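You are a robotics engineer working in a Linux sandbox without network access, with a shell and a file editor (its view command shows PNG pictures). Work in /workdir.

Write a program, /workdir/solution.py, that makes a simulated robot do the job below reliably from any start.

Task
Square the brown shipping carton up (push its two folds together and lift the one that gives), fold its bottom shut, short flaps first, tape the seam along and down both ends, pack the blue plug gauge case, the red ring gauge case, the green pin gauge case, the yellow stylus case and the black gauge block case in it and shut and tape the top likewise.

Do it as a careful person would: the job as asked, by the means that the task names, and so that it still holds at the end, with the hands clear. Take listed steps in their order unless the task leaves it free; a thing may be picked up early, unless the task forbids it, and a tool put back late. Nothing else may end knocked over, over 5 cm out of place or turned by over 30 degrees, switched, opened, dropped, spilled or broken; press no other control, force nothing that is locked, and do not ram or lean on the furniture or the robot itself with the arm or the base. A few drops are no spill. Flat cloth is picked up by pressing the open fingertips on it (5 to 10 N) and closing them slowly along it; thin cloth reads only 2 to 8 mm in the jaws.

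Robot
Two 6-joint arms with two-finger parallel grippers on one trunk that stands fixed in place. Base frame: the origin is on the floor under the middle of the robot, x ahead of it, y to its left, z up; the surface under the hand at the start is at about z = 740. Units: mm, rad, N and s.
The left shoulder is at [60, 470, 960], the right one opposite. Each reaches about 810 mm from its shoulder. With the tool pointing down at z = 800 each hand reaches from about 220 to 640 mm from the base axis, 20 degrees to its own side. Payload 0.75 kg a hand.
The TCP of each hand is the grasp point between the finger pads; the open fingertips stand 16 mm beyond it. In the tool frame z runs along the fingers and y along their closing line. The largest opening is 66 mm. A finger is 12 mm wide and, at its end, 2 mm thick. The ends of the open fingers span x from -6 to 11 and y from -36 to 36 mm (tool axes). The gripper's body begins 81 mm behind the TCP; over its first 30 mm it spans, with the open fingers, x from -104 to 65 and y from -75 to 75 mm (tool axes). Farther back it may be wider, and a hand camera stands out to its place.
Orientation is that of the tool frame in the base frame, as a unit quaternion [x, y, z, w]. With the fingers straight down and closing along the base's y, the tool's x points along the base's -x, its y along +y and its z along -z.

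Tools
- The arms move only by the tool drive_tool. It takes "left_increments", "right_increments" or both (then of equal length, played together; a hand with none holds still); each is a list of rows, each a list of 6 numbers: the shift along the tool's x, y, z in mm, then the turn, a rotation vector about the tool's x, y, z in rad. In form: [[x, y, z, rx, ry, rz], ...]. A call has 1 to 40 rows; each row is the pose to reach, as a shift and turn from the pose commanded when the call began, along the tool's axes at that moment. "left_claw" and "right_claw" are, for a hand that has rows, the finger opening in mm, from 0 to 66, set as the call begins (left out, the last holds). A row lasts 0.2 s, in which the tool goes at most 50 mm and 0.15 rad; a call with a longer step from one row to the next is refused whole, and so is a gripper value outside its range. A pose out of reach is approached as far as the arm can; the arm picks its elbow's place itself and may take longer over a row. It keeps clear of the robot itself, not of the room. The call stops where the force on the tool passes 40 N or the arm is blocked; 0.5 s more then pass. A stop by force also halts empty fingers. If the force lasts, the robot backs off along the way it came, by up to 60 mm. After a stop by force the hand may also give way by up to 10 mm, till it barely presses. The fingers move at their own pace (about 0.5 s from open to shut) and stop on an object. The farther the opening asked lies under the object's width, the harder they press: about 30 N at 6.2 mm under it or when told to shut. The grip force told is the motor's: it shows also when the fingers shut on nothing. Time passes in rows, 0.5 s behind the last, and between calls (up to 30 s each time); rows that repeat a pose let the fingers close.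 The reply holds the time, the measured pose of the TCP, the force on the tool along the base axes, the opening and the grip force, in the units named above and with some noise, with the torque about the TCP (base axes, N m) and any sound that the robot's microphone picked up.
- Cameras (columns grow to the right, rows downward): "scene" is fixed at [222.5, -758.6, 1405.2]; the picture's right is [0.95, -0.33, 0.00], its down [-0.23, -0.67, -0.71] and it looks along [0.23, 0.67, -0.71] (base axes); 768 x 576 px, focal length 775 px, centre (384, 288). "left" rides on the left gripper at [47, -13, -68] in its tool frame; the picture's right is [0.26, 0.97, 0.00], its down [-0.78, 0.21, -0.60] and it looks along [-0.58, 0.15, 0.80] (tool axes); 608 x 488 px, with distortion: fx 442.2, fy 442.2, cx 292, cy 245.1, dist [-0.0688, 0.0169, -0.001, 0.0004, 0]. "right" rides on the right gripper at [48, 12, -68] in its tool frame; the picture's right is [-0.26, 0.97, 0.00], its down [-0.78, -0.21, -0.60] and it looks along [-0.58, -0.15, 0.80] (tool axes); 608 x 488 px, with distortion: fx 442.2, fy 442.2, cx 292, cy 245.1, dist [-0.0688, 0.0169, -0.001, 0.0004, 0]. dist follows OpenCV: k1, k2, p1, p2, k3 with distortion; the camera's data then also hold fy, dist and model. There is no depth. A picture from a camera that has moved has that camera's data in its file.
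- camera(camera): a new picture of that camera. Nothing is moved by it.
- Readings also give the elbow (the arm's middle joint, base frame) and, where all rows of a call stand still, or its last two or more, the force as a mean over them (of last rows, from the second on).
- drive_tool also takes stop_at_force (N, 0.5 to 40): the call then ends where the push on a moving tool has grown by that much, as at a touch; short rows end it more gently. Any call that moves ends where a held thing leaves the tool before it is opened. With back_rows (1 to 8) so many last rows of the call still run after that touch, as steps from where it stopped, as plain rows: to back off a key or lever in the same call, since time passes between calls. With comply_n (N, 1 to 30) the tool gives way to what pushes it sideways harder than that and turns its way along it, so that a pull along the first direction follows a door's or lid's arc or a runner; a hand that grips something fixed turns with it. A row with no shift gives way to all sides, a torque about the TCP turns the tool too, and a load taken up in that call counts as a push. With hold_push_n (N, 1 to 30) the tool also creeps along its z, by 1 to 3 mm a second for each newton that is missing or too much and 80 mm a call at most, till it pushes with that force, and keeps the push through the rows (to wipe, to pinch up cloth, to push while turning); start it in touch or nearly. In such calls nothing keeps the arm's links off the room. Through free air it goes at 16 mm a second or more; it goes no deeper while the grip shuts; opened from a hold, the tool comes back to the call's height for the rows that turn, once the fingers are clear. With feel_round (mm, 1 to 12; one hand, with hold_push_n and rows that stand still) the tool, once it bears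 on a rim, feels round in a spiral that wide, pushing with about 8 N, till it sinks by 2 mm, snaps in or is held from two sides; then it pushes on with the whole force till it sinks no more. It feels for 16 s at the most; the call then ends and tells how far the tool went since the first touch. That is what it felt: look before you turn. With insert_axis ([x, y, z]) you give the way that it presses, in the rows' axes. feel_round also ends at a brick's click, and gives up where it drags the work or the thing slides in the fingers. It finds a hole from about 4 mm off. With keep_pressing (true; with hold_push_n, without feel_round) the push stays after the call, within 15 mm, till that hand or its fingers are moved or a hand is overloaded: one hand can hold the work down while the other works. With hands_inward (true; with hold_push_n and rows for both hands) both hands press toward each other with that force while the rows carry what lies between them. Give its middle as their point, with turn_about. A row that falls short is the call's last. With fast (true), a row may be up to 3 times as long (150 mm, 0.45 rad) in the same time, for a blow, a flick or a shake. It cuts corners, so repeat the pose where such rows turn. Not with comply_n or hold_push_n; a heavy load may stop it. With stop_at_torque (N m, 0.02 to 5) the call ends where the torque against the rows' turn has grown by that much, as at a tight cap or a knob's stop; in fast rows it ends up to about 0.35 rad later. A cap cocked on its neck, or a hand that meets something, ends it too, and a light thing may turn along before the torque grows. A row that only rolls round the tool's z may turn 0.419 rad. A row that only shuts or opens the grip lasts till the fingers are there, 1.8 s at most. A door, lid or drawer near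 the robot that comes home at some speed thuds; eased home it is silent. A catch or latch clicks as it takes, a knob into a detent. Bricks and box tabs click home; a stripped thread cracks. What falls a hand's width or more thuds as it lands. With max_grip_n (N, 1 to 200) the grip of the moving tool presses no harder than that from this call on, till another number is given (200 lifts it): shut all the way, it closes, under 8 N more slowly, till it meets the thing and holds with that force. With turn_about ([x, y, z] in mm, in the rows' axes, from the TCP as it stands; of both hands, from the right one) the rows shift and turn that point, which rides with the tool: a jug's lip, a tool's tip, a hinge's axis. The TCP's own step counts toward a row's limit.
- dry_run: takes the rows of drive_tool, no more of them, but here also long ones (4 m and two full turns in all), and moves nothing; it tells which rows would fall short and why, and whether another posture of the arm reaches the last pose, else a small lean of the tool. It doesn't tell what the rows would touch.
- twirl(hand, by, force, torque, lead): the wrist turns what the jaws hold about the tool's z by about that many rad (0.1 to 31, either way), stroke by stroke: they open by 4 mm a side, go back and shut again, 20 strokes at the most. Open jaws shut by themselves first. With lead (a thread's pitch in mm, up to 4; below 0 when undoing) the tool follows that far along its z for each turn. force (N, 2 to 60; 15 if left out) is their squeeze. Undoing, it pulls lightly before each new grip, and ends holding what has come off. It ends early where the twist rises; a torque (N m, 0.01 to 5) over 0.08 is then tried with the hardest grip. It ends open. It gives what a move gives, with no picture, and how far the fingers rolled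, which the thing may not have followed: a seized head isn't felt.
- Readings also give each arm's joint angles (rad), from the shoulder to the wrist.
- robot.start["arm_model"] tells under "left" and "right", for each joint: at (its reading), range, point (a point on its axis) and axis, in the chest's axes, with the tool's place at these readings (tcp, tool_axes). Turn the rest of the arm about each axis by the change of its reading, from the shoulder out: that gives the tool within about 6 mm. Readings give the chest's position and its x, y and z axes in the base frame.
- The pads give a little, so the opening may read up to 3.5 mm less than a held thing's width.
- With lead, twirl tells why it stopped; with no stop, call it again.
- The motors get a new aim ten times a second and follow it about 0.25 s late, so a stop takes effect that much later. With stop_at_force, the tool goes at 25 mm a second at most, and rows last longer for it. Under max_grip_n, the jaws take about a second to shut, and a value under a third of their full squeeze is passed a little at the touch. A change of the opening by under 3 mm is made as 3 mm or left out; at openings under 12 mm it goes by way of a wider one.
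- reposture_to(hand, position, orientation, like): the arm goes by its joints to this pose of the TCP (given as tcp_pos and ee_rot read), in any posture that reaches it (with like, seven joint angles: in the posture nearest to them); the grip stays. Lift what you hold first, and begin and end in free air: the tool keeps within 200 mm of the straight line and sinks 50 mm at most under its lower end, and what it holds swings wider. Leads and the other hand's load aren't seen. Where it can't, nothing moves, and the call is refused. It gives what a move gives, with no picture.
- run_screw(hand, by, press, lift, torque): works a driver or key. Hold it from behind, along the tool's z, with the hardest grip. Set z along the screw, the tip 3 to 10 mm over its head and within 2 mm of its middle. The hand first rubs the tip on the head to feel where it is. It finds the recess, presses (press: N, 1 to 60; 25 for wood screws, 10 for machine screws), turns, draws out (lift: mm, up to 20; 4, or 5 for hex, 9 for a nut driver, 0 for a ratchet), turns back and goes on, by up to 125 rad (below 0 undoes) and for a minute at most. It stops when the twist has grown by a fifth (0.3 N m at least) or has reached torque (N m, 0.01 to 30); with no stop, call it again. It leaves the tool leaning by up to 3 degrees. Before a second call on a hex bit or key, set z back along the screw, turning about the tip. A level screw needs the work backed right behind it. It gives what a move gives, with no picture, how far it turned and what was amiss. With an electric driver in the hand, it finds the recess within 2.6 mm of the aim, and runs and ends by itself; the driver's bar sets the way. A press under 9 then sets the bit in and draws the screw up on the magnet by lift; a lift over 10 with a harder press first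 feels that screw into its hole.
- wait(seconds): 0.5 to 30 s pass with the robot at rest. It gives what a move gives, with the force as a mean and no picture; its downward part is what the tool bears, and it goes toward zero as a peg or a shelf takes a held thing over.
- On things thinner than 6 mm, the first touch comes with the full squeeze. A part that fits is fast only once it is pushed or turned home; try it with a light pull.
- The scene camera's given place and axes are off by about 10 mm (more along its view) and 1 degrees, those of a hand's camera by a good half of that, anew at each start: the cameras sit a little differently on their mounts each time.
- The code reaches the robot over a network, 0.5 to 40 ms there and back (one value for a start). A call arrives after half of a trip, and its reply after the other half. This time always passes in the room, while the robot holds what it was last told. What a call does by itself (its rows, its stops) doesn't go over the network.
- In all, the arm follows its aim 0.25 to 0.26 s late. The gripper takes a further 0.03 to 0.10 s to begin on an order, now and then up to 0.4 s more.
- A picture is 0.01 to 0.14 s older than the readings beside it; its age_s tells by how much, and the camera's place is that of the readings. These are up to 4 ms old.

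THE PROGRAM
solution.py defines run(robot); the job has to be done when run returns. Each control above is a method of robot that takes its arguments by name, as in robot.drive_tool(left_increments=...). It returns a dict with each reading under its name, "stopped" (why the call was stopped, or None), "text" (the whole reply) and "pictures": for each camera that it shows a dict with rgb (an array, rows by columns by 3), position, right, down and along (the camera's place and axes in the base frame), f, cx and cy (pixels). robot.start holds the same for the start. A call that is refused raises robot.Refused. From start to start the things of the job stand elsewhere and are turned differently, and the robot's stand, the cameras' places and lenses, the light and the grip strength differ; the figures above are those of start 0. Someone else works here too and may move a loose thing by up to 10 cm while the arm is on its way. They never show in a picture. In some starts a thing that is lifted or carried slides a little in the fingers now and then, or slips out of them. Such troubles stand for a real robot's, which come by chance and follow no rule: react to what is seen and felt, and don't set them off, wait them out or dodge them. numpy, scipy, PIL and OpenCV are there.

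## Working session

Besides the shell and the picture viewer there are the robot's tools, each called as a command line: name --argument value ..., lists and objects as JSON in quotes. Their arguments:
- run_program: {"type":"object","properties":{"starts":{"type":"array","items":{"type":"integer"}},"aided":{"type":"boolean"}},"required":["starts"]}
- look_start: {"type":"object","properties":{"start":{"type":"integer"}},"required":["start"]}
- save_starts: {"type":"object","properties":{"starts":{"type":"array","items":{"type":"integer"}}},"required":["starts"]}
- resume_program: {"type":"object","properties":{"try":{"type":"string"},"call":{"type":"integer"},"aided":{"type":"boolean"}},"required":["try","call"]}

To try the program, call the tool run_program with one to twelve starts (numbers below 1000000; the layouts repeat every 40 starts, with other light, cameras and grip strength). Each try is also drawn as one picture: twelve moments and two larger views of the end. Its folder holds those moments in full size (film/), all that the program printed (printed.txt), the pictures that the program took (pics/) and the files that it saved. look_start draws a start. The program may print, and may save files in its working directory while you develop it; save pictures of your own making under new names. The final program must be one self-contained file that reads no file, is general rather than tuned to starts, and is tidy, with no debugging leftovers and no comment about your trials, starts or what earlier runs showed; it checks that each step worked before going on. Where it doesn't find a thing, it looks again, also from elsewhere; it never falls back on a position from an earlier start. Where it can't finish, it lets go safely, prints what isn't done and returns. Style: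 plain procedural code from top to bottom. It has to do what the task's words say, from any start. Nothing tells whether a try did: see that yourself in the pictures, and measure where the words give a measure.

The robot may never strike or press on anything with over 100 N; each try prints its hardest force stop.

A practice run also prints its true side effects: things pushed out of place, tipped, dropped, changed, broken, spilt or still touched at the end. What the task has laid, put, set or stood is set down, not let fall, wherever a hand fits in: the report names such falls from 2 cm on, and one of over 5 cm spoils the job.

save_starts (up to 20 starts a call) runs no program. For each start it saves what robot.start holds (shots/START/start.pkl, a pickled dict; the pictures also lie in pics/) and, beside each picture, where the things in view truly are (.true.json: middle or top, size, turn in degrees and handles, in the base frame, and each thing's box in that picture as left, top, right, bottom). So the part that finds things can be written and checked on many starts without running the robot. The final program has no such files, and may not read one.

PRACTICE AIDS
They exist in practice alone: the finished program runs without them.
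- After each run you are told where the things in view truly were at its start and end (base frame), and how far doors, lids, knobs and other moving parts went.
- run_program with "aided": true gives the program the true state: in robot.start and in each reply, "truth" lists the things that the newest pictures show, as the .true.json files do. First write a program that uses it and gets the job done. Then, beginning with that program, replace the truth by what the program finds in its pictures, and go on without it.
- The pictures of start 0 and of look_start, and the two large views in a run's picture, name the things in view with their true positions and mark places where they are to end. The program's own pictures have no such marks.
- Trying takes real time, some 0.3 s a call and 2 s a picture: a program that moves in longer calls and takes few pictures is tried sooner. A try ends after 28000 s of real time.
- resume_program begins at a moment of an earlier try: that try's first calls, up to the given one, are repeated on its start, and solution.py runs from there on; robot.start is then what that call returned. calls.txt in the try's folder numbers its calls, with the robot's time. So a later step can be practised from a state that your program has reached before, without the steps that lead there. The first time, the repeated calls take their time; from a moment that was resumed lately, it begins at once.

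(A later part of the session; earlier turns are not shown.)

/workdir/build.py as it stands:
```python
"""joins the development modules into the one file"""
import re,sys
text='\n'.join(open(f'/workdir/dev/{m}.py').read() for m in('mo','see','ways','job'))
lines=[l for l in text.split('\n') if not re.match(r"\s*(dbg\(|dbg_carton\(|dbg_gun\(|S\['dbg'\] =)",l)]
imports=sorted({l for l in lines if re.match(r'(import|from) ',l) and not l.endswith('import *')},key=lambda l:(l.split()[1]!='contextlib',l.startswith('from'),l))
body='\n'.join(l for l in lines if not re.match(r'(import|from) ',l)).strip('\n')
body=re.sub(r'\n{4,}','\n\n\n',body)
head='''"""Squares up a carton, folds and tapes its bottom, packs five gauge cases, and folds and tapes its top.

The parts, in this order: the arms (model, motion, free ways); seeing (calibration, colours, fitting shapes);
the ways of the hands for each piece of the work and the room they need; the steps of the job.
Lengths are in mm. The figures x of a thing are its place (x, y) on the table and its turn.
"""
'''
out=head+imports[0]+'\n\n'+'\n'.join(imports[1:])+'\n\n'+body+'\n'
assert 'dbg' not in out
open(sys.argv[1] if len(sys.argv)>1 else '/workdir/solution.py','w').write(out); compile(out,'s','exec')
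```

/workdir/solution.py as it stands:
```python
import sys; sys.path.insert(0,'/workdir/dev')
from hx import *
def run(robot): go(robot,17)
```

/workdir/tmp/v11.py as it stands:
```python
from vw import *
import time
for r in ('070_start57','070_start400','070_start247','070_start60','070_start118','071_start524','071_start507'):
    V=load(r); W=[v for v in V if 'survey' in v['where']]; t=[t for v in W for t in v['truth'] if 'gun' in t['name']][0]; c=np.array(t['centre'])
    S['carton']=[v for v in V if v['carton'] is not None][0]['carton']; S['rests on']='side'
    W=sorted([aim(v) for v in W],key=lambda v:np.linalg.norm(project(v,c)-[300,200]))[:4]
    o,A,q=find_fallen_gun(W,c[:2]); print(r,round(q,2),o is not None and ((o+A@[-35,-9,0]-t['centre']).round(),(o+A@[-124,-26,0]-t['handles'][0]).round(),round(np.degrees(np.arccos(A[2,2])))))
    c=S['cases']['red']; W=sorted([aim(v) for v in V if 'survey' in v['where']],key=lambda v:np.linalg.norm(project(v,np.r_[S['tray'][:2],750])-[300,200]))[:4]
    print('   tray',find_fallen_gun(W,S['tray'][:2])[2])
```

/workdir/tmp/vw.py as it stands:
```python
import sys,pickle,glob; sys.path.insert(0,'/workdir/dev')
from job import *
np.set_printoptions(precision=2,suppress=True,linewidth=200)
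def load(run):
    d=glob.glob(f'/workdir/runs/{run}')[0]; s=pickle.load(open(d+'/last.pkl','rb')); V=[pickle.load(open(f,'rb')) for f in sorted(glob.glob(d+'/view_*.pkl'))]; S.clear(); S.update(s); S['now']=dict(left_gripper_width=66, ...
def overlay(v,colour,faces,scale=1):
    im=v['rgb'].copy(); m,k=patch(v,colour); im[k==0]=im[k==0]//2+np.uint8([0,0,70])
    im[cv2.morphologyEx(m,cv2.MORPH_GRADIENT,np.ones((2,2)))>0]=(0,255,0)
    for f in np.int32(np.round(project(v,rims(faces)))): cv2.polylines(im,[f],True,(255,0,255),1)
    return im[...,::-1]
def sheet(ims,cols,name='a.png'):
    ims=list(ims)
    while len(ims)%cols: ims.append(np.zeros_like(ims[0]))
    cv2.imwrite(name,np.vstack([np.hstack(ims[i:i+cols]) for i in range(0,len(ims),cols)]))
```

View /workdir/tmp/pv.png

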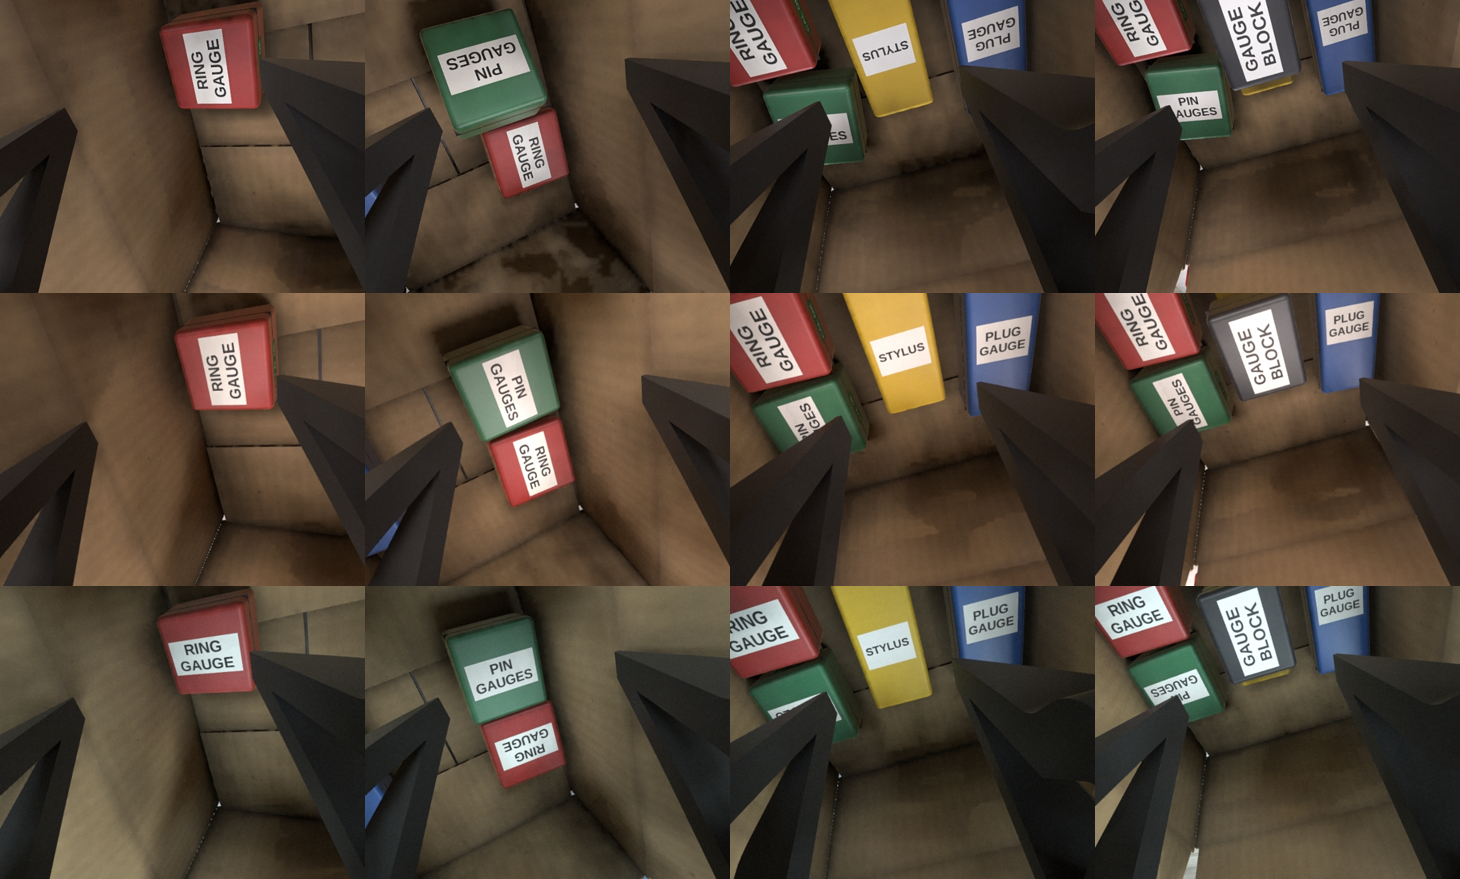

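View /workdir/runs/077_start2128/film.png

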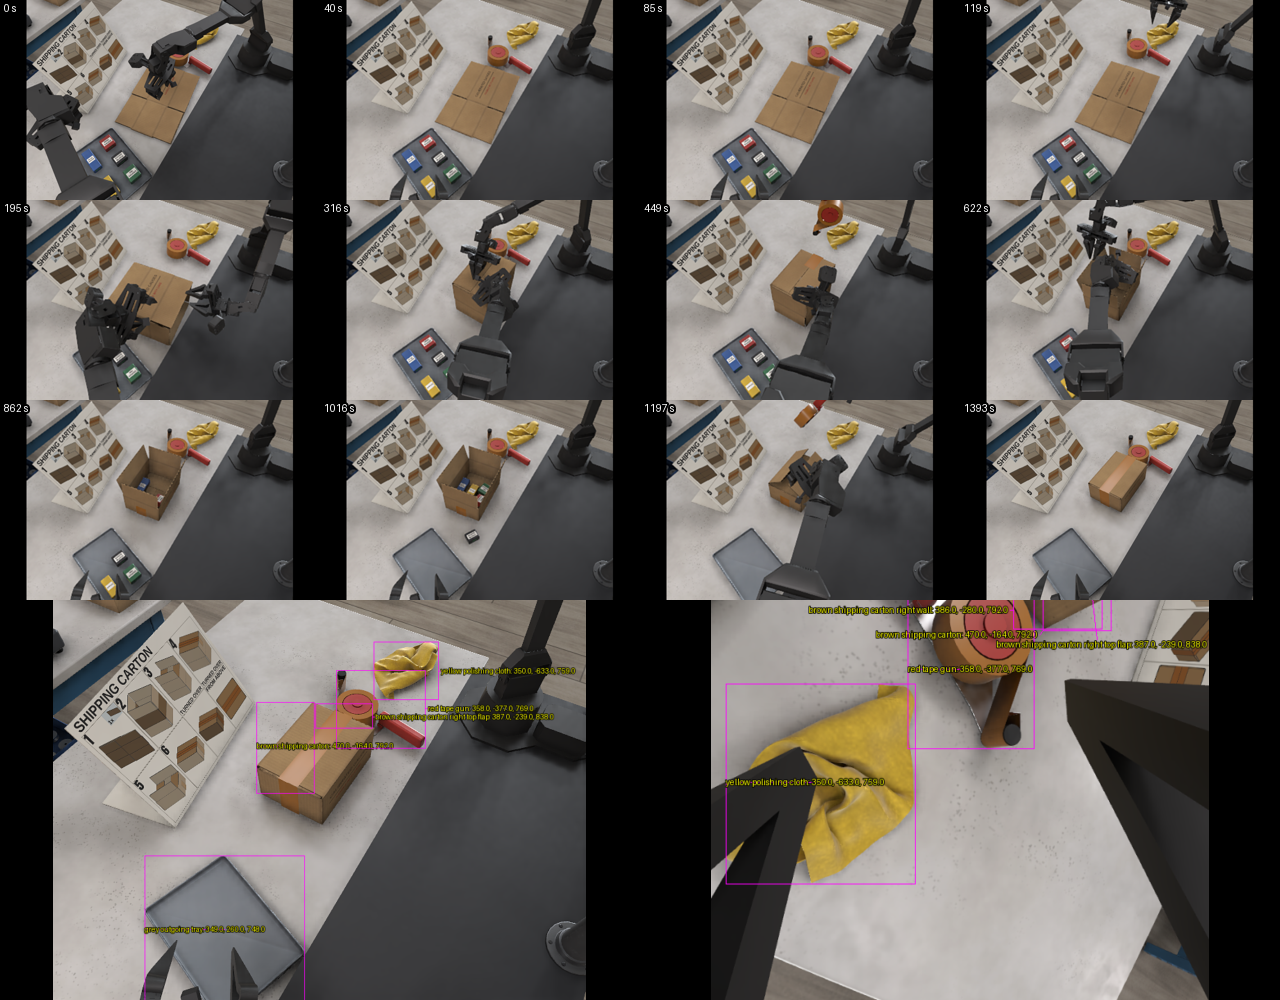

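```bash
cd /workdir && python3 build.py && wc solution.py && python3 -m pyflakes solution.py 2>/dev/null | head; grep -nE "dbg|truly|print\(" solution.py; cd tmp && timeout 500 python3 v11.py
```

```text
 1940 13370 94662 solution.py
1924:            print(f'Trouble while trying to {step.__doc__.format(*arguments)}: {trouble}')
1940:    print('Not done: ' + '; '.join(step.__doc__.format(*arguments) for step, *arguments in steps) if steps else 'The carton is packed and taped.')
070_start57 0.76 (array([-3., -1., -1.]), array([ 2., -0.,  3.]), 2)
   tray 0.14
070_start400 0.78 (array([-9., -5., -3.]), array([-5., -3., -1.]), 2)
   tray 0.10086767895878525
070_start247 0.81 (array([-1.,  5.,  2.]), array([4., 3., 5.]), 3)
   tray 0.028037383177570093
070_start60 0.78 (array([-3., -3., -0.]), array([ 2., -2.,  5.]), 5)
   tray -0.2942477876106195
070_start118 0.83 (array([ 4.,  1., -2.]), array([ 8., -0., -0.]), 2)
   tray -0.08611599297012303
071_start524 0.84 (array([19.,  5., -4.]), array([24.,  3., -2.]), 2)
   tray -0.6575342465753424
071_start507 0.77 (array([ 6.,  1., -3.]), array([10.,  0.,  0.]), 3)
   tray -0.27545615067686874
```

```bash
cd /workdir && sed -n 1,60p runs/077_start2043/trace.txt | cut -c1-200 | grep -nE -A14 "step 2 square" | head -40; grep -n -B6 -A25 '!!' runs/077_start2043/trace.txt | sed -n 1,45p | cut -c1-220
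```

```text
21:=== step 2 square call 58 t=119 real 187
22-   . 62 locate side [434 -200] [-3 1 7 1 -1 17] q0.93 | M[434 -196 746] y-3 t-0,-0
23-   . 62 plan [-75 -20] 0.0 0 13
24-#64 approach<slide r[434 -201 757] e[-1 0 0] F[2 2 2] w0   | M[434 -196 747] y-3 t-0,0 
25-#65 slide<lay_out r[433 -201 753] e[-1 -1 4] F[-3 -4 20] w0   | M[434 -196 746] y-3 t0,-0 
26-#66 slide<lay_out r[362 -219 754] e[3 1 5] F[10 4 10] w0   | M[364 -214 746] y-5 t0,-0 
27-#67 slide<lay_out r[360 -219 807] e[0 1 -2] F[0 -1 -4] w0   | M[362 -215 746] y-5 t-0,-0 
28-   . 71 locate side [362 -219] [-5 1 5 1 -4 7] q0.83 | M[362 -215 747] y-5 t-0,-0
29-   . 71 plan [0 0] 0.0 8 11
30-#74 square l[380 -9 742] e[-2 1 0] F[-4 8 13] w0 r[342 -436 741] e[0 -1 0] F[0 0 8] w66   | M[362 -215 747] y-5 t-0,-0 
31-#75 square l[371 -28 742] e[-10 -7 0] F[3 -6 4] w0 r[342 -428 741] e[0 -2 1] F[2 1 1] w66 stopped in row 4 (right hand): the force on the tool passed its limit   | M[365 -223 747] y-6 t-0,-0 
32-  !!  Trouble('stopped in row 4 (right hand): the force on the tool passed its limit at 40 N (the readings are from after the stop); the commanded pose is now the measured one') ['square:290', 'move:2
33-#79 draw_back<recover r[342 -428 741] e[0 0 0] F[0 0 1] w66   | M[365 -223 747] y-6 t-0,-0 
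34-#80 draw_back<recover r[341 -428 940] e[-1 0 -1] F[0 0 -4] w66   | M[365 -223 747] y-6 t-0,0 
35-#82 draw_back<recover l[371 -31 745] e[-1 -3 3] F[-2 0 1] w12   | M[364 -234 747] y-5 t-0,0 
26-#66 slide<lay_out r[362 -219 754] e[3 1 5] F[10 4 10] w0   | M[364 -214 746] y-5 t0,-0 
27-#67 slide<lay_out r[360 -219 807] e[0 1 -2] F[0 -1 -4] w0   | M[362 -215 746] y-5 t-0,-0 
28-   . 71 locate side [362 -219] [-5 1 5 1 -4 7] q0.83 | M[362 -215 747] y-5 t-0,-0
29-   . 71 plan [0 0] 0.0 8 11
30-#74 square l[380 -9 742] e[-2 1 0] F[-4 8 13] w0 r[342 -436 741] e[0 -1 0] F[0 0 8] w66   | M[362 -215 747] y-5 t-0,-0 
31-#75 square l[371 -28 742] e[-10 -7 0] F[3 -6 4] w0 r[342 -428 741] e[0 -2 1] F[2 1 1] w66 stopped in row 4 (right hand): the force on the tool passed its limit   | M[365 -223 747] y-6 t-0,-0 
32:  !!  Trouble('stopped in row 4 (right hand): the force on the tool passed its limit at 40 N (the readings are from after the stop); the commanded pose is now the measured one') ['square:290', 'move:228', 'play:199']
33-#79 draw_back<recover r[342 -428 741] e[0 0 0] F[0 0 1] w66   | M[365 -223 747] y-6 t-0,-0 
34-#80 draw_back<recover r[341 -428 940] e[-1 0 -1] F[0 0 -4] w66   | M[365 -223 747] y-6 t-0,0 
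35-#82 draw_back<recover l[371 -31 745] e[-1 -3 3] F[-2 0 1] w12   | M[364 -234 747] y-5 t-0,0 
36-#83 draw_back<recover l[371 -31 745] e[-1 -3 3] F[-1 -1 1] w12   | M[364 -234 747] y-5 t-0,0 
37-#85 draw_back<recover r[342 -428 942] e[0 0 0] F[1 -1 0] w66   | M[364 -234 747] y-5 t-0,0 
38-#86 draw_back<recover r[342 -428 1142] e[0 0 0] F[-4 -1 -5] w66   | M[364 -233 747] y-5 t-0,0 
39-#88 draw_back<recover l[370 -33 748] e[-1 -3 3] F[-1 0 1] w24   | M[364 -233 747] y-5 t-0,0 
40-#89 draw_back<recover l[370 -33 748] e[-1 -3 3] F[-1 0 0] w24   | M[364 -233 747] y-5 t-0,0 
41-#92 draw_back<recover r[325 -614 1058] e[-1 0 -1] F[0 -1 -1] w66   | M[364 -233 747] y-5 t-0,0 
42-#93 draw_back<recover r[324 -646 1096] e[0 0 -1] F[-4 6 -3] w66   | M[364 -233 747] y-5 t-0,0 
43-#95 draw_back<recover l[371 -35 751] e[-1 -3 3] F[0 -2 1] w35   | M[364 -233 747] y-5 t-0,0 
44-#96 draw_back<recover l[371 -34 751] e[-1 -2 3] F[0 -1 0] w36   | M[364 -233 747] y-5 t-0,0 
45-#98 draw_back<recover r[325 -647 1096] e[0 0 0] F[3 -3 2] w66   | M[364 -233 747] y-5 t-0,0 
46-#99 draw_back<recover r[325 -647 1096] e[0 0 0] F[2 -2 3] w66   | M[364 -233 747] y-5 t-0,0 
47-#101 draw_back<recover l[370 -37 754] e[-1 -3 3] F[1 -3 1] w47   | M[364 -233 747] y-5 t-0,0 
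48-#102 draw_back<recover l[370 -34 899] e[-1 0 -2] F[-1 0 -4] w48   | M[364 -233 747] y-5 t-0,0 
49-   . 108 locate side [364 -237] [-6 0 5 1 -2 7] q0.95 | M[364 -233 747] y-5 t-0,0
50-   . 112 locate side [365 -235] [-6 1 11 -13 -2 7] q0.86 | M[364 -233 747] y-5 t-0,-0
51-   . 112 plan [0 0] 0.0 16 12
52-#115 square l[386 -27 743] e[-1 0 1] F[-7 12 13] w0 r[340 -451 740] e[-2 0 0] F[2 -1 6] w66   | M[364 -234 746] y-5 t-0,0 
53-#116 square l[380 -43 743] e[-7 -6 1] F[-3 22 6] w0 r[343 -441 741] e[0 1 1] F[-10 -17 7] w66   | M[368 -237 747] y-5 t0,-0 
54-#117 square l[382 -42 743] e[-5 -5 1] F[-4 24 6] w0 r[346 -428 797] e[2 2 1] F[-4 -17 0] w66   | LW=23 M[370 -230 775] y-5 t0,-0 
55-#118 square l[382 -42 743] e[-5 -5 1] F[-3 7 10] w0 r[349 -395 853] e[1 1 1] F[-1 -7 1] w66   | LW=46 M[371 -213 802] y-5 t0,-0 
56-#119 square l[382 -41 743] e[-5 -4 1] F[4 -9 1] w0 r[353 -349 886] e[0 2 0] F[-5 -8 8] w66   | LW=67 M[373 -189 818] y-5 t1,-0 
57-#120 square l[382 -40 743] e[-4 -3 1] F[4 -10 2] w0 r[356 -319 896] e[0 2 -2] F[-3 -8 11] w66   | LW=78 M[375 -173 822] y-6 t0,0 
--
214-#325 put_case<relay l[315 -14 809] e[-3 0 -2] F[0 0 -4] w66   | BBF=90 BTF=-13 FBF=90 FTF=-14 LBF=90 LW=88 M[350 -220 792] y4 t0,-90 
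215-   . 328 again red [-5 -2 1] 0.97 [315 -12 755] y-89
216-#329 take_case<pack r[317 -16 751] e[-1 0 -1] F[1 2 2] w66   | BBF=90 BTF=-13 FBF=90 FTF=-14 LBF=90 LW=88 M[350 -220 792] y4 t0,-90 
217-#330 take_case<pack r[317 -16 750] e[-1 0 -1] F[0 0 7] w48   | BBF=90 BTF=-13 FBF=90 FTF=-14 LBF=90 LW=88 M[350 -220 792] y4 t0,-90 
218-#331 take_case<pack r[316 -16 819] e[-1 0 -2] F[0 0 -6] w48   | BBF=90 BTF=-13 FBF=90 FTF=-14 LBF=90 LW=88 M[350 -220 792] y4 t0,-90 
219-#332 put_case<pack r[338 -18 905] e[35 177 -60] F[1 0 1] w0 stopped in row 4 (right hand): the held thing left the tool; the comma  | BBF=90 BTF=-13 FBF=90 FTF=-14 LBF=90 LW=88 M[350 -220 792] y4 t0,-90 
220:  !!  Trouble('stopped in row 4 (right hand): the held thing left the tool; the commanded pose is now the measured one') ['pack:779', 'put_case:703', 'travel:337', 'move:228', 'play:199']
221-#335 draw_back<recover r[338 -18 906] e[0 0 0] F[-1 0 0] w12   | BBF=90 BTF=-13 FBF=90 FTF=-14 LBF=90 LW=88 M[350 -220 792] y4 t0,-90 
222-#336 draw_back<recover r[338 -18 1054] e[0 0 -1] F[-6 -9 -6] w12   | BBF=90 BTF=-13 FBF=90 FTF=-14 LBF=90 LW=88 M[350 -220 792] y4 t0,-90 
223-#338 draw_back<recover l[252 341 1057] e[0 0 0] F[1 0 0] w66   | BBF=90 BTF=-13 FBF=90 FTF=-14 LBF=90 LW=88 M[350 -220 792] y4 t0,-90 
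224-#339 draw_back<recover l[223 377 1223] e[-1 -2 0] F[-1 -2 -5] w66   | BBF=90 BTF=-13 FBF=90 FTF=-14 LBF=90 LW=88 M[350 -220 792] y4 t0,-90 
225-#341 draw_back<recover r[339 -18 1055] e[0 0 1] F[2 3 2] w24   | BBF=90 BTF=-13 FBF=90 FTF=-14 LBF=90 LW=88 M[350 -220 792] y4 t0,-90 
```

```bash
cd /workdir && cat dev/mo.py
```

```text
import numpy as np
from scipy.spatial.transform import Rotation

X, Y, Z = np.eye(3)
rad = np.radians
HANDS = ('left', 'right')
SIDE = {'left': -1.0, 'right': 1.0}
SHOULDER = {'left': np.array([60., 470., 960.]), 'right': np.array([60., -470., 960.])}
UPPER, FORE, WRIST = np.hypot(60, 300), 300., 199.8
BEND = np.arctan2(60, 300)
LIMITS = np.array([[-3.0, 3.0], [-1.77, 1.19], [0.1, 3.05], [-3.0, 3.0], [0.2, 2.16], [-3.0, 3.0]])
FLANGE = np.array([[0, 0, 1.], [0, 1, 0], [-1, 0, 0]])
STIFFNESS = np.array([165., 200., 330., 70., 130., 16.])
SAG = np.array([0, 0.0027, 0.0014, 0.007, 0.004, 0])
FRICTION = np.array([0.003, 0.0072, 0.0075, 0.003, 0.004, 0.003])
GEARING = np.array([0.0003, 0.0015, 0.0002, 0.0005, 0.0005, 0])
HAND_BALLS = [[0, -55, -92, 26], [0, 55, -92, 26], [0, 0, -95, 36], [60, -15, -68, 16], [60, 15, -68, 16], [60, 0, -90, 28],
              [-55, 0, -117, 33], [-88, 0, -117, 33], [0, 0, -145, 42], [0, 0, -200, 48]]
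PIVOT = np.array([0, 0, 11.5])
S = {}


class Trouble(Exception):
    pass


def check(fine, complaint):
    if not fine:
        raise Trouble(complaint)


def unit(v):
    v = np.asarray(v, float)
    return v / np.linalg.norm(v)


def mat(r):
    return Rotation.from_rotvec(r).as_matrix()


def rot(axis, angle):
    x, y, z = unit(axis)
    K = np.array([[0, -z, y], [z, 0, -x], [-y, x, 0]])
    return np.eye(3) + np.sin(angle) * K + (1 - np.cos(angle)) * K @ K


def rotvec(R):
    return Rotation.from_matrix(R).as_rotvec()


def frame(z, x):
    z = unit(z)
    x = unit(np.asarray(x, float) - np.dot(x, z) * z)
    return np.column_stack([x, np.cross(z, x), z])


def chain(hand, q):
    s, (foot, G) = SIDE[hand], S[hand]['foot']
    A = G @ rot(Z, s * q[0])
    elbow = foot + A @ rot(Y, q[1]) @ [60., 0, 300.]
    B = A @ rot(Y, q[1] + q[2] - np.pi / 2)
    wrist = elbow + B[:, 0] * FORE
    C = B @ rot(X, s * q[3])
    D = C @ rot(Y, q[4])
    R = D @ rot(X, s * q[5]) @ FLANGE
    points = np.array([foot, foot, elbow, wrist, wrist, wrist])
    axes = np.array([s * G[:, 2], A[:, 1], A[:, 1], s * B[:, 0], C[:, 1], s * D[:, 0]])
    return wrist + R[:, 2] * WRIST, R, points, axes


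def fk(hand, q):
    return chain(hand, q)[:2]


def ik(hand, p, R):
    s, (foot, G) = SIDE[hand], S[hand]['foot']
    w = (np.asarray(p) - R[:, 2] * WRIST - foot) @ G
    d = min(np.linalg.norm(w), UPPER + FORE - 0.001)
    q1 = np.arctan2(w[1], w[0])
    q2 = np.arctan2(np.hypot(w[0], w[1]), w[2]) - np.arccos((UPPER**2 + d * d - FORE**2) / (2 * UPPER * d)) - BEND
    q3 = np.pi - np.arccos((UPPER**2 + FORE**2 - d * d) / (2 * UPPER * FORE)) + BEND
    M = (G @ rot(Z, q1) @ rot(Y, q2 + q3 - np.pi / 2)).T @ R @ FLANGE.T
    return np.array([s * q1, q2, q3, s * np.arctan2(M[1, 0], -M[2, 0]), np.arccos(np.clip(M[0, 0], -1, 1)),
                     s * np.arctan2(M[0, 1], M[0, 2])])


def spare_reach(hand, p, R):
    return UPPER + FORE - 2 - np.linalg.norm(p - R[:, 2] * WRIST - S[hand]['foot'][0])


def margin(hand, p, R):
    """How many mm of reach an arm has to spare in a pose; 0.01 rad to a joint's limit counts as 1 mm."""
    q = ik(hand, p, R) - S[hand]['offset']
    return min(100 * (q - LIMITS[:, 0]).min(), 100 * (LIMITS[:, 1] - q).min(), spare_reach(hand, p, R))


def freedom(hand, p, R):
    """Like margin, but the tool also has to keep away from its own shoulder."""
    return min(margin(hand, p, R), np.linalg.norm((p - SHOULDER[hand])[:2]) - 170)


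def reachable(hand, p, R, push=(0, 0, 0)):
    """This pose, leaned a few degrees about the tip if the arm falls short of it."""
    tip = p + R @ S[hand]['tip']
    for _ in range(24):
        if spare_reach(hand, p, R) < 0:
            R = rot(np.cross(p - R[:, 2] * WRIST - tip, SHOULDER[hand] - tip), rad(0.5)) @ R
        elif margin(hand, p, R) < -2:
            R = max((rot(axis, rad(0.5)) @ R for axis in (X, Y, Z, -X, -Y, -Z)), key=lambda R: margin(hand, tip - R @ S[hand]['tip'], R))
        else:
            break
        p = tip - R @ S[hand]['tip']
    return p, R, np.asarray(push, float)


def torques(points, axes, at, force):
    return np.sum(np.cross((at - points) / 1000, force) * axes, axis=1)


def weight_torques(hand, q):
    p, R, points, axes = chain(hand, q)
    g = torques(points, axes, points[3] + 100 * R[:, 2], 9.8 * Z)
    g[:3] += torques(points, axes, (points[2] + points[3]) / 2, 7.8 * Z)[:3]
    g[:2] += torques(points, axes, (points[0] + points[2]) / 2, 9.8 * Z)[:2]
    return g


def call(name, **arguments):
    try:
        reply = getattr(S['robot'], name)(**arguments)
    except S['robot'].Refused as refusal:
        raise Trouble(str(refusal))
    S['now'].update(reply)
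    S['heard'] += str(reply.get('heard', ''))
    return reply


def width(hand):
    return S['now'][hand + '_gripper_width']


def reading(hand):
    return np.array(S['now'][hand + '_tcp_pos'], float), Rotation.from_quat(S['now'][hand + '_ee_rot']).as_matrix()


def joints(hand):
    (p, R), (foot, G) = reading(hand), S[hand]['foot']
    return ik(hand, foot + G @ (p - SHOULDER[hand]), G @ R) + S[hand]['offset']


def pose(hand):
    return fk(hand, joints(hand))


def goal(hand):
    return fk(hand, S[hand]['q'])


def restart(hand):
    """Commands the arm to stay where it is, so that its commanded pose is known again."""
    S[hand].update(q=joints(hand), slip=np.zeros(6), trim=np.zeros(6))
    p, R = S[hand]['sent'] = command(hand, S[hand]['q'], np.zeros(3))
    call('reposture_to', hand=hand, position=p.tolist(), orientation=Rotation.from_matrix(R).as_quat().tolist(),
         like=list(S['now'][hand + '_joint angles']))


def command(hand, q, push):
    """The pose to send so that the soft, rubbing joints come to q while the tool pushes with this force."""
    arm = S[hand]
    arm['slip'] = np.clip(arm['slip'] + (q - arm['q']) / 0.004, -1, 1)
    arm['q'], arm['push'] = q, push
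    p, R, points, axes = chain(hand, q)
    load = torques(points, axes, p + R @ arm['tip'], push) + torques(points, axes, p + R @ arm['load'][1], arm['load'][0] * Z)
    g = weight_torques(hand, q)
    give = load / STIFFNESS + SAG * g + (FRICTION + GEARING * np.abs(g + load)) * arm['slip']
    (p, R), (foot, G) = fk(hand, q - arm['offset'] + give + arm['trim']), arm['foot']
    return SHOULDER[hand] + (p - foot) @ G, G.T @ R


def play(tracks, **options):
    """tracks: for each hand a list of (joint angles, push), one for each row."""
    poses = {h: [S[h]['sent']] for h in tracks}
    for row in zip(*tracks.values()):
        steps = {h: (*poses[h][-1], *command(h, *aim)) for h, aim in zip(tracks, row)}
        n = int(max(max(np.linalg.norm(p1 - p0) / 48, np.linalg.norm(rotvec(R1 @ R0.T)) / 0.145) for p0, R0, p1, R1 in steps.values())) + 1
        for h, (p0, R0, p1, R1) in steps.items():
            poses[h] += [(p0 + t * (p1 - p0), mat(t * rotvec(R1 @ R0.T)) @ R0) for t in np.arange(1, n + 1) / n]
    for first in range(1, len(poses[h]), 40):
        arguments = dict(options)
        for hand, way in poses.items():
            p0, R0 = way[first - 1]
            arguments[hand + '_increments'] = [np.r_[R0.T @ (p - p0), rotvec(R0.T @ R)].tolist() for p, R in way[first:first + 40]]
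            S[hand]['sent'] = way[first:first + 40][-1]
        reply = call('drive_tool', **arguments)
        stopped = reply['stopped'] or next((key for key in reply if 'out of reach' in key), None)
        if stopped:
            for hand in tracks:
                restart(hand)
            raise Trouble(stopped)


def move(left=None, right=None, speed=25., turn=0.1, hold=0, by_joints=False, **options):
    """Takes the hands through lists of (position, axes) or (position, axes, push)."""
    ways = {h: [(*goal(h), S[h]['push'])] + [reachable(h, *pose) for pose in way] for h, way in (('left', left), ('right', right)) if way}
    if any(spare_reach(h, *pose[:2]) < -2 for h in ways for pose in ways[h]):
        raise Trouble('an arm does not reach that far')
    tracks = {h: [] for h in ways}
    for i in range(len(next(iter(ways.values()))) - 1):
        def between(h, t):
            (p0, R0, f0), (p1, R1, f1) = ways[h][i:i + 2]
            if by_joints:
                return (1 - t) * ik(h, p0, R0) + t * ik(h, p1, R1), f0 + t * (f1 - f0)
            return ik(h, p0 + t * (p1 - p0), mat(t * rotvec(R1 @ R0.T)) @ R0), f0 + t * (f1 - f0)
        need = 0
        for h in ways:
            P = [fk(h, between(h, t)[0]) for t in np.linspace(0, 1, 7)]
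            need = max(need, np.linalg.norm(ways[h][i + 1][2] - ways[h][i][2]) / 6,
                       *[6 * max(np.linalg.norm(b[0] - a[0]) / speed, np.linalg.norm(rotvec(b[1] @ a[1].T)) / turn) for a, b in zip(P, P[1:])])
        n = int(need) + 1
        for h in ways:
            tracks[h] += [between(h, (j + 1) / n) for j in range(n)]
    for h, track in tracks.items():
        Q = np.array([q for q, _ in track])
        within = np.clip(Q, *(LIMITS + [-0.03, 0.02]).T + S[h]['offset'])
        check(max(map(length, Q, within)) < 25 and np.abs(np.diff([S[h]['q'], *Q], axis=0)).max() < 1, f'the {h} arm cannot go there')
        track[:] = [(q, push) for q, (_, push) in zip(within, track)]
        track += track[-1:] * hold
    play(tracks, **options)


def settle(*hands, within=2.5):
    for _ in range(3):
        off = [h for h in hands if np.linalg.norm(np.subtract(*[p + R @ S[h]['tip'] for p, R in (pose(h), goal(h))])) > within]
        if not off:
            return
        for h in off:
            miss = S[h]['q'] - joints(h)
            short = miss * S[h]['slip'] > 0
            S[h]['trim'] = S[h]['trim'] + np.clip(miss, -0.02, 0.02) * np.where(short, 1, 0.5)
            S[h]['slip'] = np.where(np.abs(miss) > 0.002, np.sign(miss), S[h]['slip'])
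        play({h: [(S[h]['q'], S[h]['push'])] for h in off})


def balls(hand, q, opening, held=()):
    """Spheres (x, y, z, radius) that wrap the hand, its load and the forearm."""
    p, R, points, _ = chain(hand, q)
    local = np.array([[2, s * (opening / 2 + out), z, r] for s in (-1, 1) for out, z, r in ((2, 8, 9), (8, -20, 17), (12, -50, 22))]
                     + HAND_BALLS + list(held), float)
    forearm = [np.r_[points[3] + t * (points[2] - points[3]), 45] for t in (0.25, 0.5, 0.75, 1)]
    return np.vstack([np.c_[p + local[:, :3] @ R.T, local[:, 3]], forearm])


def distances(points, skip=()):
    """From each point to each of the boxes that wrap the known things."""
    boxes = [box for name, boxes in S['things'].items() if name not in skip for box in boxes]
    centres, axes, halves = (np.array(column) for column in zip(*boxes))
    d = np.abs(np.einsum('nbi,bij->nbj', points[:, None] - centres, axes)) - halves
    return np.linalg.norm(np.maximum(d, 0), axis=2) + np.minimum(d.max(axis=2), 0)


def gaps(hand, q, opening):
    """From each sphere of an arm to each sphere of the other arm and to each known thing."""
    B, other = balls(hand, q, opening, S[hand]['held']), S['other arm']
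    return np.hstack([np.linalg.norm(B[:, None, :3] - other[:, :3], axis=2) - other[:, 3], distances(B[:, :3])]) - B[:, 3:]


def mind_other(hand):
    other = HANDS[hand == 'left']
    S['other arm'] = balls(other, S[other]['q'], width(other), S[other]['held'])


def room(ways, opening=66, skip=('carton', 'table')):
    """Yields how many mm the arms have to spare along these ways."""
    poses = [(hand, *pose[:2]) for hand, way in ways.items() for pose in way]
    for hand, p, R in poses:
        yield freedom(hand, p, R)
    for hand, p, R in poses:
        B = balls(hand, ik(hand, p, R), opening)
        yield (distances(B[:, :3], skip) - B[:, 3:]).min()


def choose(options, rooms, enough=15, slack=0):
    """Of (cost, option) pairs the option that is best by its least room minus its cost; None if all lack more room than the slack."""
    best, chosen = -np.inf, None
    for cost, option in sorted(options, key=lambda pair: pair[0]):
        least = enough
        if least - cost <= best:
            break
        for spare in rooms(option):
            least = min(least, spare)
            if least < -slack or least - cost <= best:
                break
        else:
            best, chosen = least - cost, option
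    return chosen


def length(a, b):
    """About how many mm an arm sweeps between two postures."""
    return np.abs((b - a) * [450, 450, 350, 120, 220, 90]).sum()


def travel(hand, to, opening=None, **options):
    """Takes one hand to a pose round everything that is known to stand in the way."""
    mind_other(hand)
    S[hand]['trim'] = np.zeros(6)
    if opening is not None:
        options[hand + '_claw'] = opening
    first, last, opening = S[hand]['q'], ik(hand, *reachable(hand, *to)[:2]), max(width(hand), opening or 0)
    need = np.minimum(np.minimum(gaps(hand, first, opening), gaps(hand, last, opening)) - 4, 25)

    def free(a, b):
        steps = np.linspace(0, 1, int(length(a, b) / 30) + 3)[1:]
        return all((gaps(hand, a + t * (b - a), opening) >= need).all() for t in steps[np.argsort(np.abs(steps - 0.5))])

    rng = np.random.default_rng(0)
    nodes, ways = [first], [[]]
    ends, backs = [last], [[last]]
    way = [last] if free(first, last) else None
    for spread in np.repeat([0.15, 0.3, 0.5, 0.8], 4):
        if way:
            break
        tries = first + rng.uniform(-0.1, 1.1, (25, 1)) * (last - first) + rng.normal(size=(25, 6)) * spread - [0, spread / 2, 0, 0, 0, 0]
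        for q in sorted(np.clip(tries, LIMITS[:, 0] + [0.1, 0.1, 0.4, 0.1, 0.1, 0.1], LIMITS[:, 1] - 0.1), key=lambda q: length(first, q) + length(q, last)):
            if (gaps(hand, q, opening) < need).any():
                continue
            i, j = (next((k for k in np.argsort([length(n, q) for n in tree])[:3] if free(tree[k], q)), None) for tree in (nodes, ends))
            if i is not None and j is not None:
                way = ways[i] + [q] + backs[j]
                break
            if i is not None:
                nodes.append(q), ways.append(ways[i] + [q])
            if j is not None:
                ends.append(q), backs.append([q] + backs[j])
    if not way:
        raise Trouble(f'no free way for the {hand} arm')
    move(**{hand: [fk(hand, q) for q in way]}, by_joints=True, **{'speed': 40, 'turn': 0.14, **options})


def trust(hand, errors):
    """Takes on the errors of the joint readings (6), of the camera's mount (3 + 3) and of the arm's foot (3 + 2)."""
    S[hand].update(offset=errors[:6], mount=(errors[6:9], mat(errors[9:12])), foot=(SHOULDER[hand] + errors[12:15], mat([*errors[15:], 0])))


def carry(hand, tip=(2, 0, 16), load=(0, PIVOT), held=(), undo=None):
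    """Notes a hand's working point, the weight and middle of its load, the spheres that wrap this, and how to set it down again."""
    S[hand].update(tip=np.array(tip, float), load=load, held=list(held), undo=undo)


def begin(robot):
    S.update(robot=robot, now=dict(robot.start), heard='', tries=0, left={}, right={},
             things=dict(shoulders=[(at - 60 * Z, np.eye(3), np.array([50, 50, 110])) for at in SHOULDER.values()]))
    for hand in HANDS:
        carry(hand)
        trust(hand, np.zeros(17))
```

```bash
cd /workdir && sed -n 283,515p dev/job.py; cat tmp/vw.py; ls runs/077_start2043/*.pkl | grep at_
```

```text
        return
    above, down = (squaring(x, back, [first], 10, up) for up in (45, 0))
    for hand, opening in zip(HANDS, (0, 66)):
        travel(hand, above[hand][0], opening)
    move(**down, speed=10, hold=1)
    for angle in (25, 55, 90):
        note_carton(np.r_[x[:2] + 80 * (cos(first) - cos(angle)) * u[:2], x[2], rad(angle), x[4:]])
    move(**squaring(x, back, [first]), speed=4, hold=2)
    stages = [first] + [angle for angle in (22, 45, 65, 76) if angle >= first]
    for a, b in zip(stages, stages[1:]):
        move(**squaring(x, back, np.linspace(a, b, 6)), speed=7)
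        check(np.linalg.norm(miss('right')) < 20, 'the folds do not give')
    p, R = goal('left')
    move(left=[(p + 12 * u + 3 * Z, R), (p + 25 * u + 50 * Z, R), (p + 110 * u + 200 * Z, R)], speed=12, left_claw=14)
    move(right=squaring(x, back, range(78, 139, 6))['right'], speed=10)
    call('wait', seconds=25)
    move(right=squaring(x, back, range(135, 74, -10), off=0.1)['right'], speed=12)
    p, R = goal('right')
    move(right=[(p - 20 * u + 60 * Z, R)])
    check(abs(np.degrees(locate()[3]) - 90) < 9, 'the carton is not square')


def best_place(rooms, *arguments):
    """The place and turn for the carton, near the middle between the arms, that leaves most room."""
    options = [(np.hypot(dx, dy) / 30 + abs(turn) / 4, np.array([385 + dx, dy - 165, rad(turn)]))
               for dx in range(-45, 76, 15) for dy in range(-90, 91, 15) for turn in (-8, 0, 8)]
    place = choose(options, lambda x: rooms(x, *arguments), 12, 3 * S['tries'])
    check(place is not None, 'there is no room for the carton')
    dbg('place', np.r_[place[:2], np.degrees(place[2])], min(rooms(place, *arguments)))
    return place


def stand_up():
    """stand the carton up"""
    if S['rests on'] == 'flaps':
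        return
    x, best = S['carton'], best_place(closing_rooms, HEIGHTS['flaps'])
    clear = np.r_[max(x[0], 350 + 115 * abs(np.sin(x[2]))), x[1:3]]
    # Dragged far to the right by a long flap, the carton would fold up again; the rest of the way it is drawn by a short one.
    to = choose([(max(x[1] - y - 40, 0) / 5 + abs(y - best[1]) / 50, np.r_[best[0], y, best[2]]) for y in np.linspace(best[1], x[1], 9)],
                lambda to: [*standing_rooms(to, 84), *room(tipping(clear, to, [30, 60, 90]))], 8, 20)
    check(to is not None, 'there is no room to stand the carton up')
    dbg('stand at', to[:2], clear[0] - x[0])
    approach(dict(right=tipping(x, to, [0], 80)['right'] + tipping(x, to, [0])['right']), 60, speed=15)
    move(right=[goal('right')], right_claw=0, hold=4)
    note_carton(np.r_[to, np.pi / 2, np.zeros(4)], 'flaps')
    move(**tipping(clear, to, range(0, 91, 5)), speed=10, turn=0.07)
    move(right=[goal('right')], right_claw=30, hold=3)
    move(**tipping(x, to, [90], 80))
    locate()
    check(S['rests on'] == 'flaps', 'the carton does not stand')


def miss(hand):
    """How far a hand's tip is from where it is meant to be."""
    (p, R), (g, G) = pose(hand), goal(hand)
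    return p - g + (R - G) @ S[hand]['tip']


def fold_short():
    x, height = S['carton'], HEIGHTS[S['rests on']]
    approach(short_folding(x, height, [-5, 0], off=22), 66)
    note_carton(np.r_[x[:3], rad(88), x[4], np.pi / 2, x[6], np.pi / 2])
    move(**short_folding(x, height, [*range(0, 150, 12), 154]), speed=10)
    check(all(np.linalg.norm(miss(hand)) < 18 + 4 * S['tries'] for hand in HANDS), 'a short flap does not go down')
    call('wait', seconds=25)
    move(**short_folding(x, height, [130, 110, 85, 60]), speed=12)
    move(**short_folding(x, height, [15], radius=115))
    check(min(locate()[[5, 7]]) > 1.5 - 0.03 * S['tries'], 'the short flaps do not stay down')


def fold_long():
    x, height = S['carton'], HEIGHTS[S['rests on']]
    first = min(np.degrees(x[[4, 6]].min()), 0)
    approach(long_folding(x, height, [first - 5, first], off=22), 0)
    for near, far in ((0, 50), (50, 0), (54, 54)):
        note_carton(np.r_[x[:4], rad([near, 90, far, 90])])
    move(**long_folding(x, height, np.linspace(first, 91, 12), press=6), speed=10, hold=1)
    check(all(miss(hand)[2] < 12 for hand in HANDS), 'a long flap does not go down')
    call('wait', seconds=20)
    move(**long_folding(x, height, [80, 60, 40]), speed=10)
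    move(**long_folding(x, height, [20], radius=110, off=20))
    check(min(locate()[[4, 6]]) > rad(38), 'the long flaps do not stay down')


def fold():
    """fold the flaps in"""
    if max(locate()[4:]) < 1:
        bring_back()
    if max(S['carton'][[4, 6]]) < rad(38):
        fold_short()
    fold_long()


def carry_gun(swing, length, side):
    S['gun'], axes = (swing, length, side), held_axes(swing, 0)
    carry('right', PIVOT + axes @ [length, -33, side], (4, PIVOT + axes @ [112, 12, 0]),
          [[*(PIVOT + axes @ [along, left, 0]), r] for along, left, r in ((60, 0, 25), (147, 26, 62), (225, -20, 45))], lay_gun)


def beside(turn=0, slant=5):
    """The pose in which the gun waits to the right of the carton, away from the table's edge."""
    place = top_of(S['carton']) - 270 * sides(S['carton'])[1] - 15 * Z
    return gun_pose(np.maximum(place, [min(S['edge'] + 220, 450), -1000, 0]), rot(Z, rad(turn)) @ -Y, slant, 0)


def measure_gun():
    """Looks with the left hand at how the gun hangs in the right."""
    p, R, _ = beside(70)
    middle = p + R @ PIVOT - 110 * Z
    for height in (20, 38, 10):
        shunned = [middle + rot(Z, rad(a)) @ X for a in (10, 125, 135, 210, 290)]
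        travel('left', viewpoint('left', 'gun', middle, 380, height, shunned, range(140, 221, 20)), 66)
        p, R = goal('left')
        views, back = [], p + R @ S['left']['lens'][0] - middle
        for turn in np.clip(np.degrees(np.arctan2(back[1], back[0])), 55, 76) + [-38, 38]:
            move(right=[beside(turn)], speed=15, turn=0.07, hold=2)
            view, (p, R) = snap('left'), pose('right')
            views.append(dict(view, eye=(view['eye'] - p) @ R, axes=R.T @ view['axes']))
        x, agrees = max((fit(views, 'scarlet', held_shape, np.array([swing, 248, -2, 0, 0.]), np.array([10, 10, 2, 5, 4])) for swing in (10, 26, 42)),
                        key=lambda f: f[1])
        dbg('held', x, agrees, back, true_gun())
        if agrees > 0.55:
            return x[0], max(x[1], 243), x[2]
    raise Trouble('the tape gun is not to be seen in the hand')


def take_gun():
    x = grip_gun(132)
    S['things'].pop('gun', None)
    carry('right', load=(2, PIVOT), undo=lay_gun)
    move(**gun_lifting(x, [30, 60, 120, 180, 290]), speed=8)


def hang_gun(tilt):
    """Tilts the hand till the gun hangs at the right angle to it."""
    for _ in range(4):
        carry_gun(tilt, 248, 0)
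        move(right=[beside()], speed=15, turn=0.05, hold=2)
        carry_gun(26, 248, 0)
        carry_gun(*measure_gun())
        swing = S['gun'][0]
        if 21 < swing < 32:
            return
        tilt = max(tilt, 50) + 26 - swing if swing < 26 else min(tilt, swing - 30) - 4
    raise Trouble('the tape gun does not hang right')


def listen(way, speed):
    S['heard'] = ''
    move(**way, speed=speed, turn=0.05)
    return S['heard']


def strip(whole):
    """Lays a strip of tape from the left end, or from the middle, along the seam and down the right end."""
    x, height = locate(hands=['left']), HEIGHTS[S['rests on']]
    approach(holding(x, height, whole, [30, 12, 0] if whole else [70, 40, 0]), 0 if whole else 66, speed=8, hold=2)
    check(miss('left')[2] < 10, 'the flaps do not shut')
    start, seam, end, cut, away = taping(x, height, whole)
    note_carton(np.r_[x[:4], rad([90] * 4)])
    move(right=away['right'][-1:] + start['right'], speed=15, turn=0.05)
    on_top, on_end, at_cut = listen(seam, 6), listen(end, 5), listen(cut, 15)
    move(right=away['right'] + [beside()], speed=15, turn=0.05)
    move(**holding(x, height, whole, [50]), speed=10)
    dbg('heard', on_top, '|', on_end, '|', at_cut)
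    check(on_top.count('rip') > (8 if whole else 2) and 'rip' in on_end and 'snap' not in on_top, 'the tape does not stick all along')
    check('snap' in on_end + at_cut, 'the tape is not cut')


def lay_gun(on_edge=False):
    travel('right', beside(), speed=15, turn=0.05)
    x, follow = gun_rest()
    way = gun_laying(x, follow)['right']
    move(right=way[:2], speed=15, turn=0.05)
    carry('right', load=(2, PIVOT), undo=lambda: release_gun(x))
    move(right=way[2:-2] + gun_toppling(x) if on_edge else way[2:], speed=10, turn=0.06)
    release_gun(x)


def best_fetch(origin, axes):
    """Of the ways to take the gun by its handle, across its narrow sides or across its broad ones, one that leaves room; or None."""
    def rooms(grip):
        way = gun_fetching(origin, axes, *grip)
        yield from room(dict(right=way), 48, ('gun',))
        yield 100 * (0.9 - np.abs(np.diff([ik('right', *pose[:2]) for pose in way], axis=0)).max())

    luck = np.random.default_rng(S['tries'])
    return choose([(side / 15 + abs(skew) / 4 + (back - 132) / 10 + 4 * (1 + (rot(line, rad(swing)) @ axes[:, 0])[2]) + luck.uniform(0, S['tries']),
                    (side + skew, swing, back))
                   for side in (0, 90) for skew in (0, -12, 12, -24, 24) for line in [rot(axes[:, 0], rad(side + skew)) @ axes[:, 1]]
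                   for swing in range(-105, 106, 15) for back in (132, 155) if abs(line[2]) < 0.9], rooms, 12)


def fetch_gun(origin, axes):
    """Takes up the gun, however it lies, and lays it down ready; or draws it to where there is more room."""
    S['gun seen'], grip = False, best_fetch(origin, axes)
    dbg('fetch', grip)
    park('left')
    if not grip:
        x = np.r_[(origin - axes @ [35, 9, 0])[:2], np.arctan2(axes[1, 0], axes[0, 0])]
        top = origin + Z * (53 * np.hypot(*axes[2, :2]) + 29 * abs(axes[2, 2]))
        shift = nudge('gun', x, (150, 55), top, lambda shift: 10 if best_fetch(origin + shift, axes) else shift @ unit(S['gun home'] - 150 * X - x) / 16)
        wrap_gun(origin + shift, axes)
        S['lost'] = (origin + shift)[:2]
        return
    way, length = gun_fetching(origin, axes, *grip), grip[2] + 116
    approach(dict(right=way[:2]), 48, speed=10)
    settle('right')
    move(right=[goal('right')], right_claw=0, hold=4)
    check(17 < width('right') < 38, 'the handle is not between the fingers')
    S['things'].pop('gun')
    carry_gun(np.degrees(np.arcsin(np.clip(axes[:, 0] @ way[-1][1][:, 0], -0.6, 0.6))), length, 0)
    move(right=way[2:], speed=8, turn=0.06)
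    travel('right', beside(), speed=15, turn=0.05)
    for tilt in (-20, 63):
        carry_gun(tilt, length, 0)
        move(right=[beside()], speed=15, turn=0.05, hold=2)
    carry_gun(25, length, 0)
    lay_gun(on_edge=width('right') > 26)


def tape_up():
    """tape the seam"""
    if not S['tries'] or not S['taped']:
        S['taped'] = False
        take_gun()
        hang_gun(59)
        if min(S['carton'][[4, 6]]) < 1.5 or S['tries'] > 2:
            strip(False)
            hang_gun(26)
        strip(True)
        S['taped'] = True
import sys,pickle,glob; sys.path.insert(0,'/workdir/dev')
from job import *
np.set_printoptions(precision=2,suppress=True,linewidth=200)
def load(run):
    d=glob.glob(f'/workdir/runs/{run}')[0]; s=pickle.load(open(d+'/last.pkl','rb')); V=[pickle.load(open(f,'rb')) for f in sorted(glob.glob(d+'/view_*.pkl'))]; S.clear(); S.update(s); S['now']=dict(left_gripper_width=66,right_gripper_width=66); return V
def overlay(v,colour,faces,scale=1):
    im=v['rgb'].copy(); m,k=patch(v,colour); im[k==0]=im[k==0]//2+np.uint8([0,0,70])
    im[cv2.morphologyEx(m,cv2.MORPH_GRADIENT,np.ones((2,2)))>0]=(0,255,0)
    for f in np.int32(np.round(project(v,rims(faces)))): cv2.polylines(im,[f],True,(255,0,255),1)
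    return im[...,::-1]
def sheet(ims,cols,name='a.png'):
    ims=list(ims)
    while len(ims)%cols: ims.append(np.zeros_like(ims[0]))
    cv2.imwrite(name,np.vstack([np.hstack(ims[i:i+cols]) for i in range(0,len(ims),cols)]))
runs/077_start2043/at_0_0.pkl
runs/077_start2043/at_129_3.pkl
runs/077_start2043/at_139_4.pkl
runs/077_start2043/at_165_5.pkl
runs/077_start2043/at_234_6.pkl
runs/077_start2043/at_260_7.pkl
runs/077_start2043/at_270_8.pkl
runs/077_start2043/at_280_9.pkl
runs/077_start2043/at_314_10.pkl
runs/077_start2043/at_371_11.pkl
runs/077_start2043/at_395_12.pkl
runs/077_start2043/at_407_13.pkl
runs/077_start2043/at_432_14.pkl
runs/077_start2043/at_468_15.pkl
runs/077_start2043/at_47_1.pkl
runs/077_start2043/at_539_16.pkl
runs/077_start2043/at_552_17.pkl
runs/077_start2043/at_554_18.pkl
runs/077_start2043/at_58_2.pkl
```

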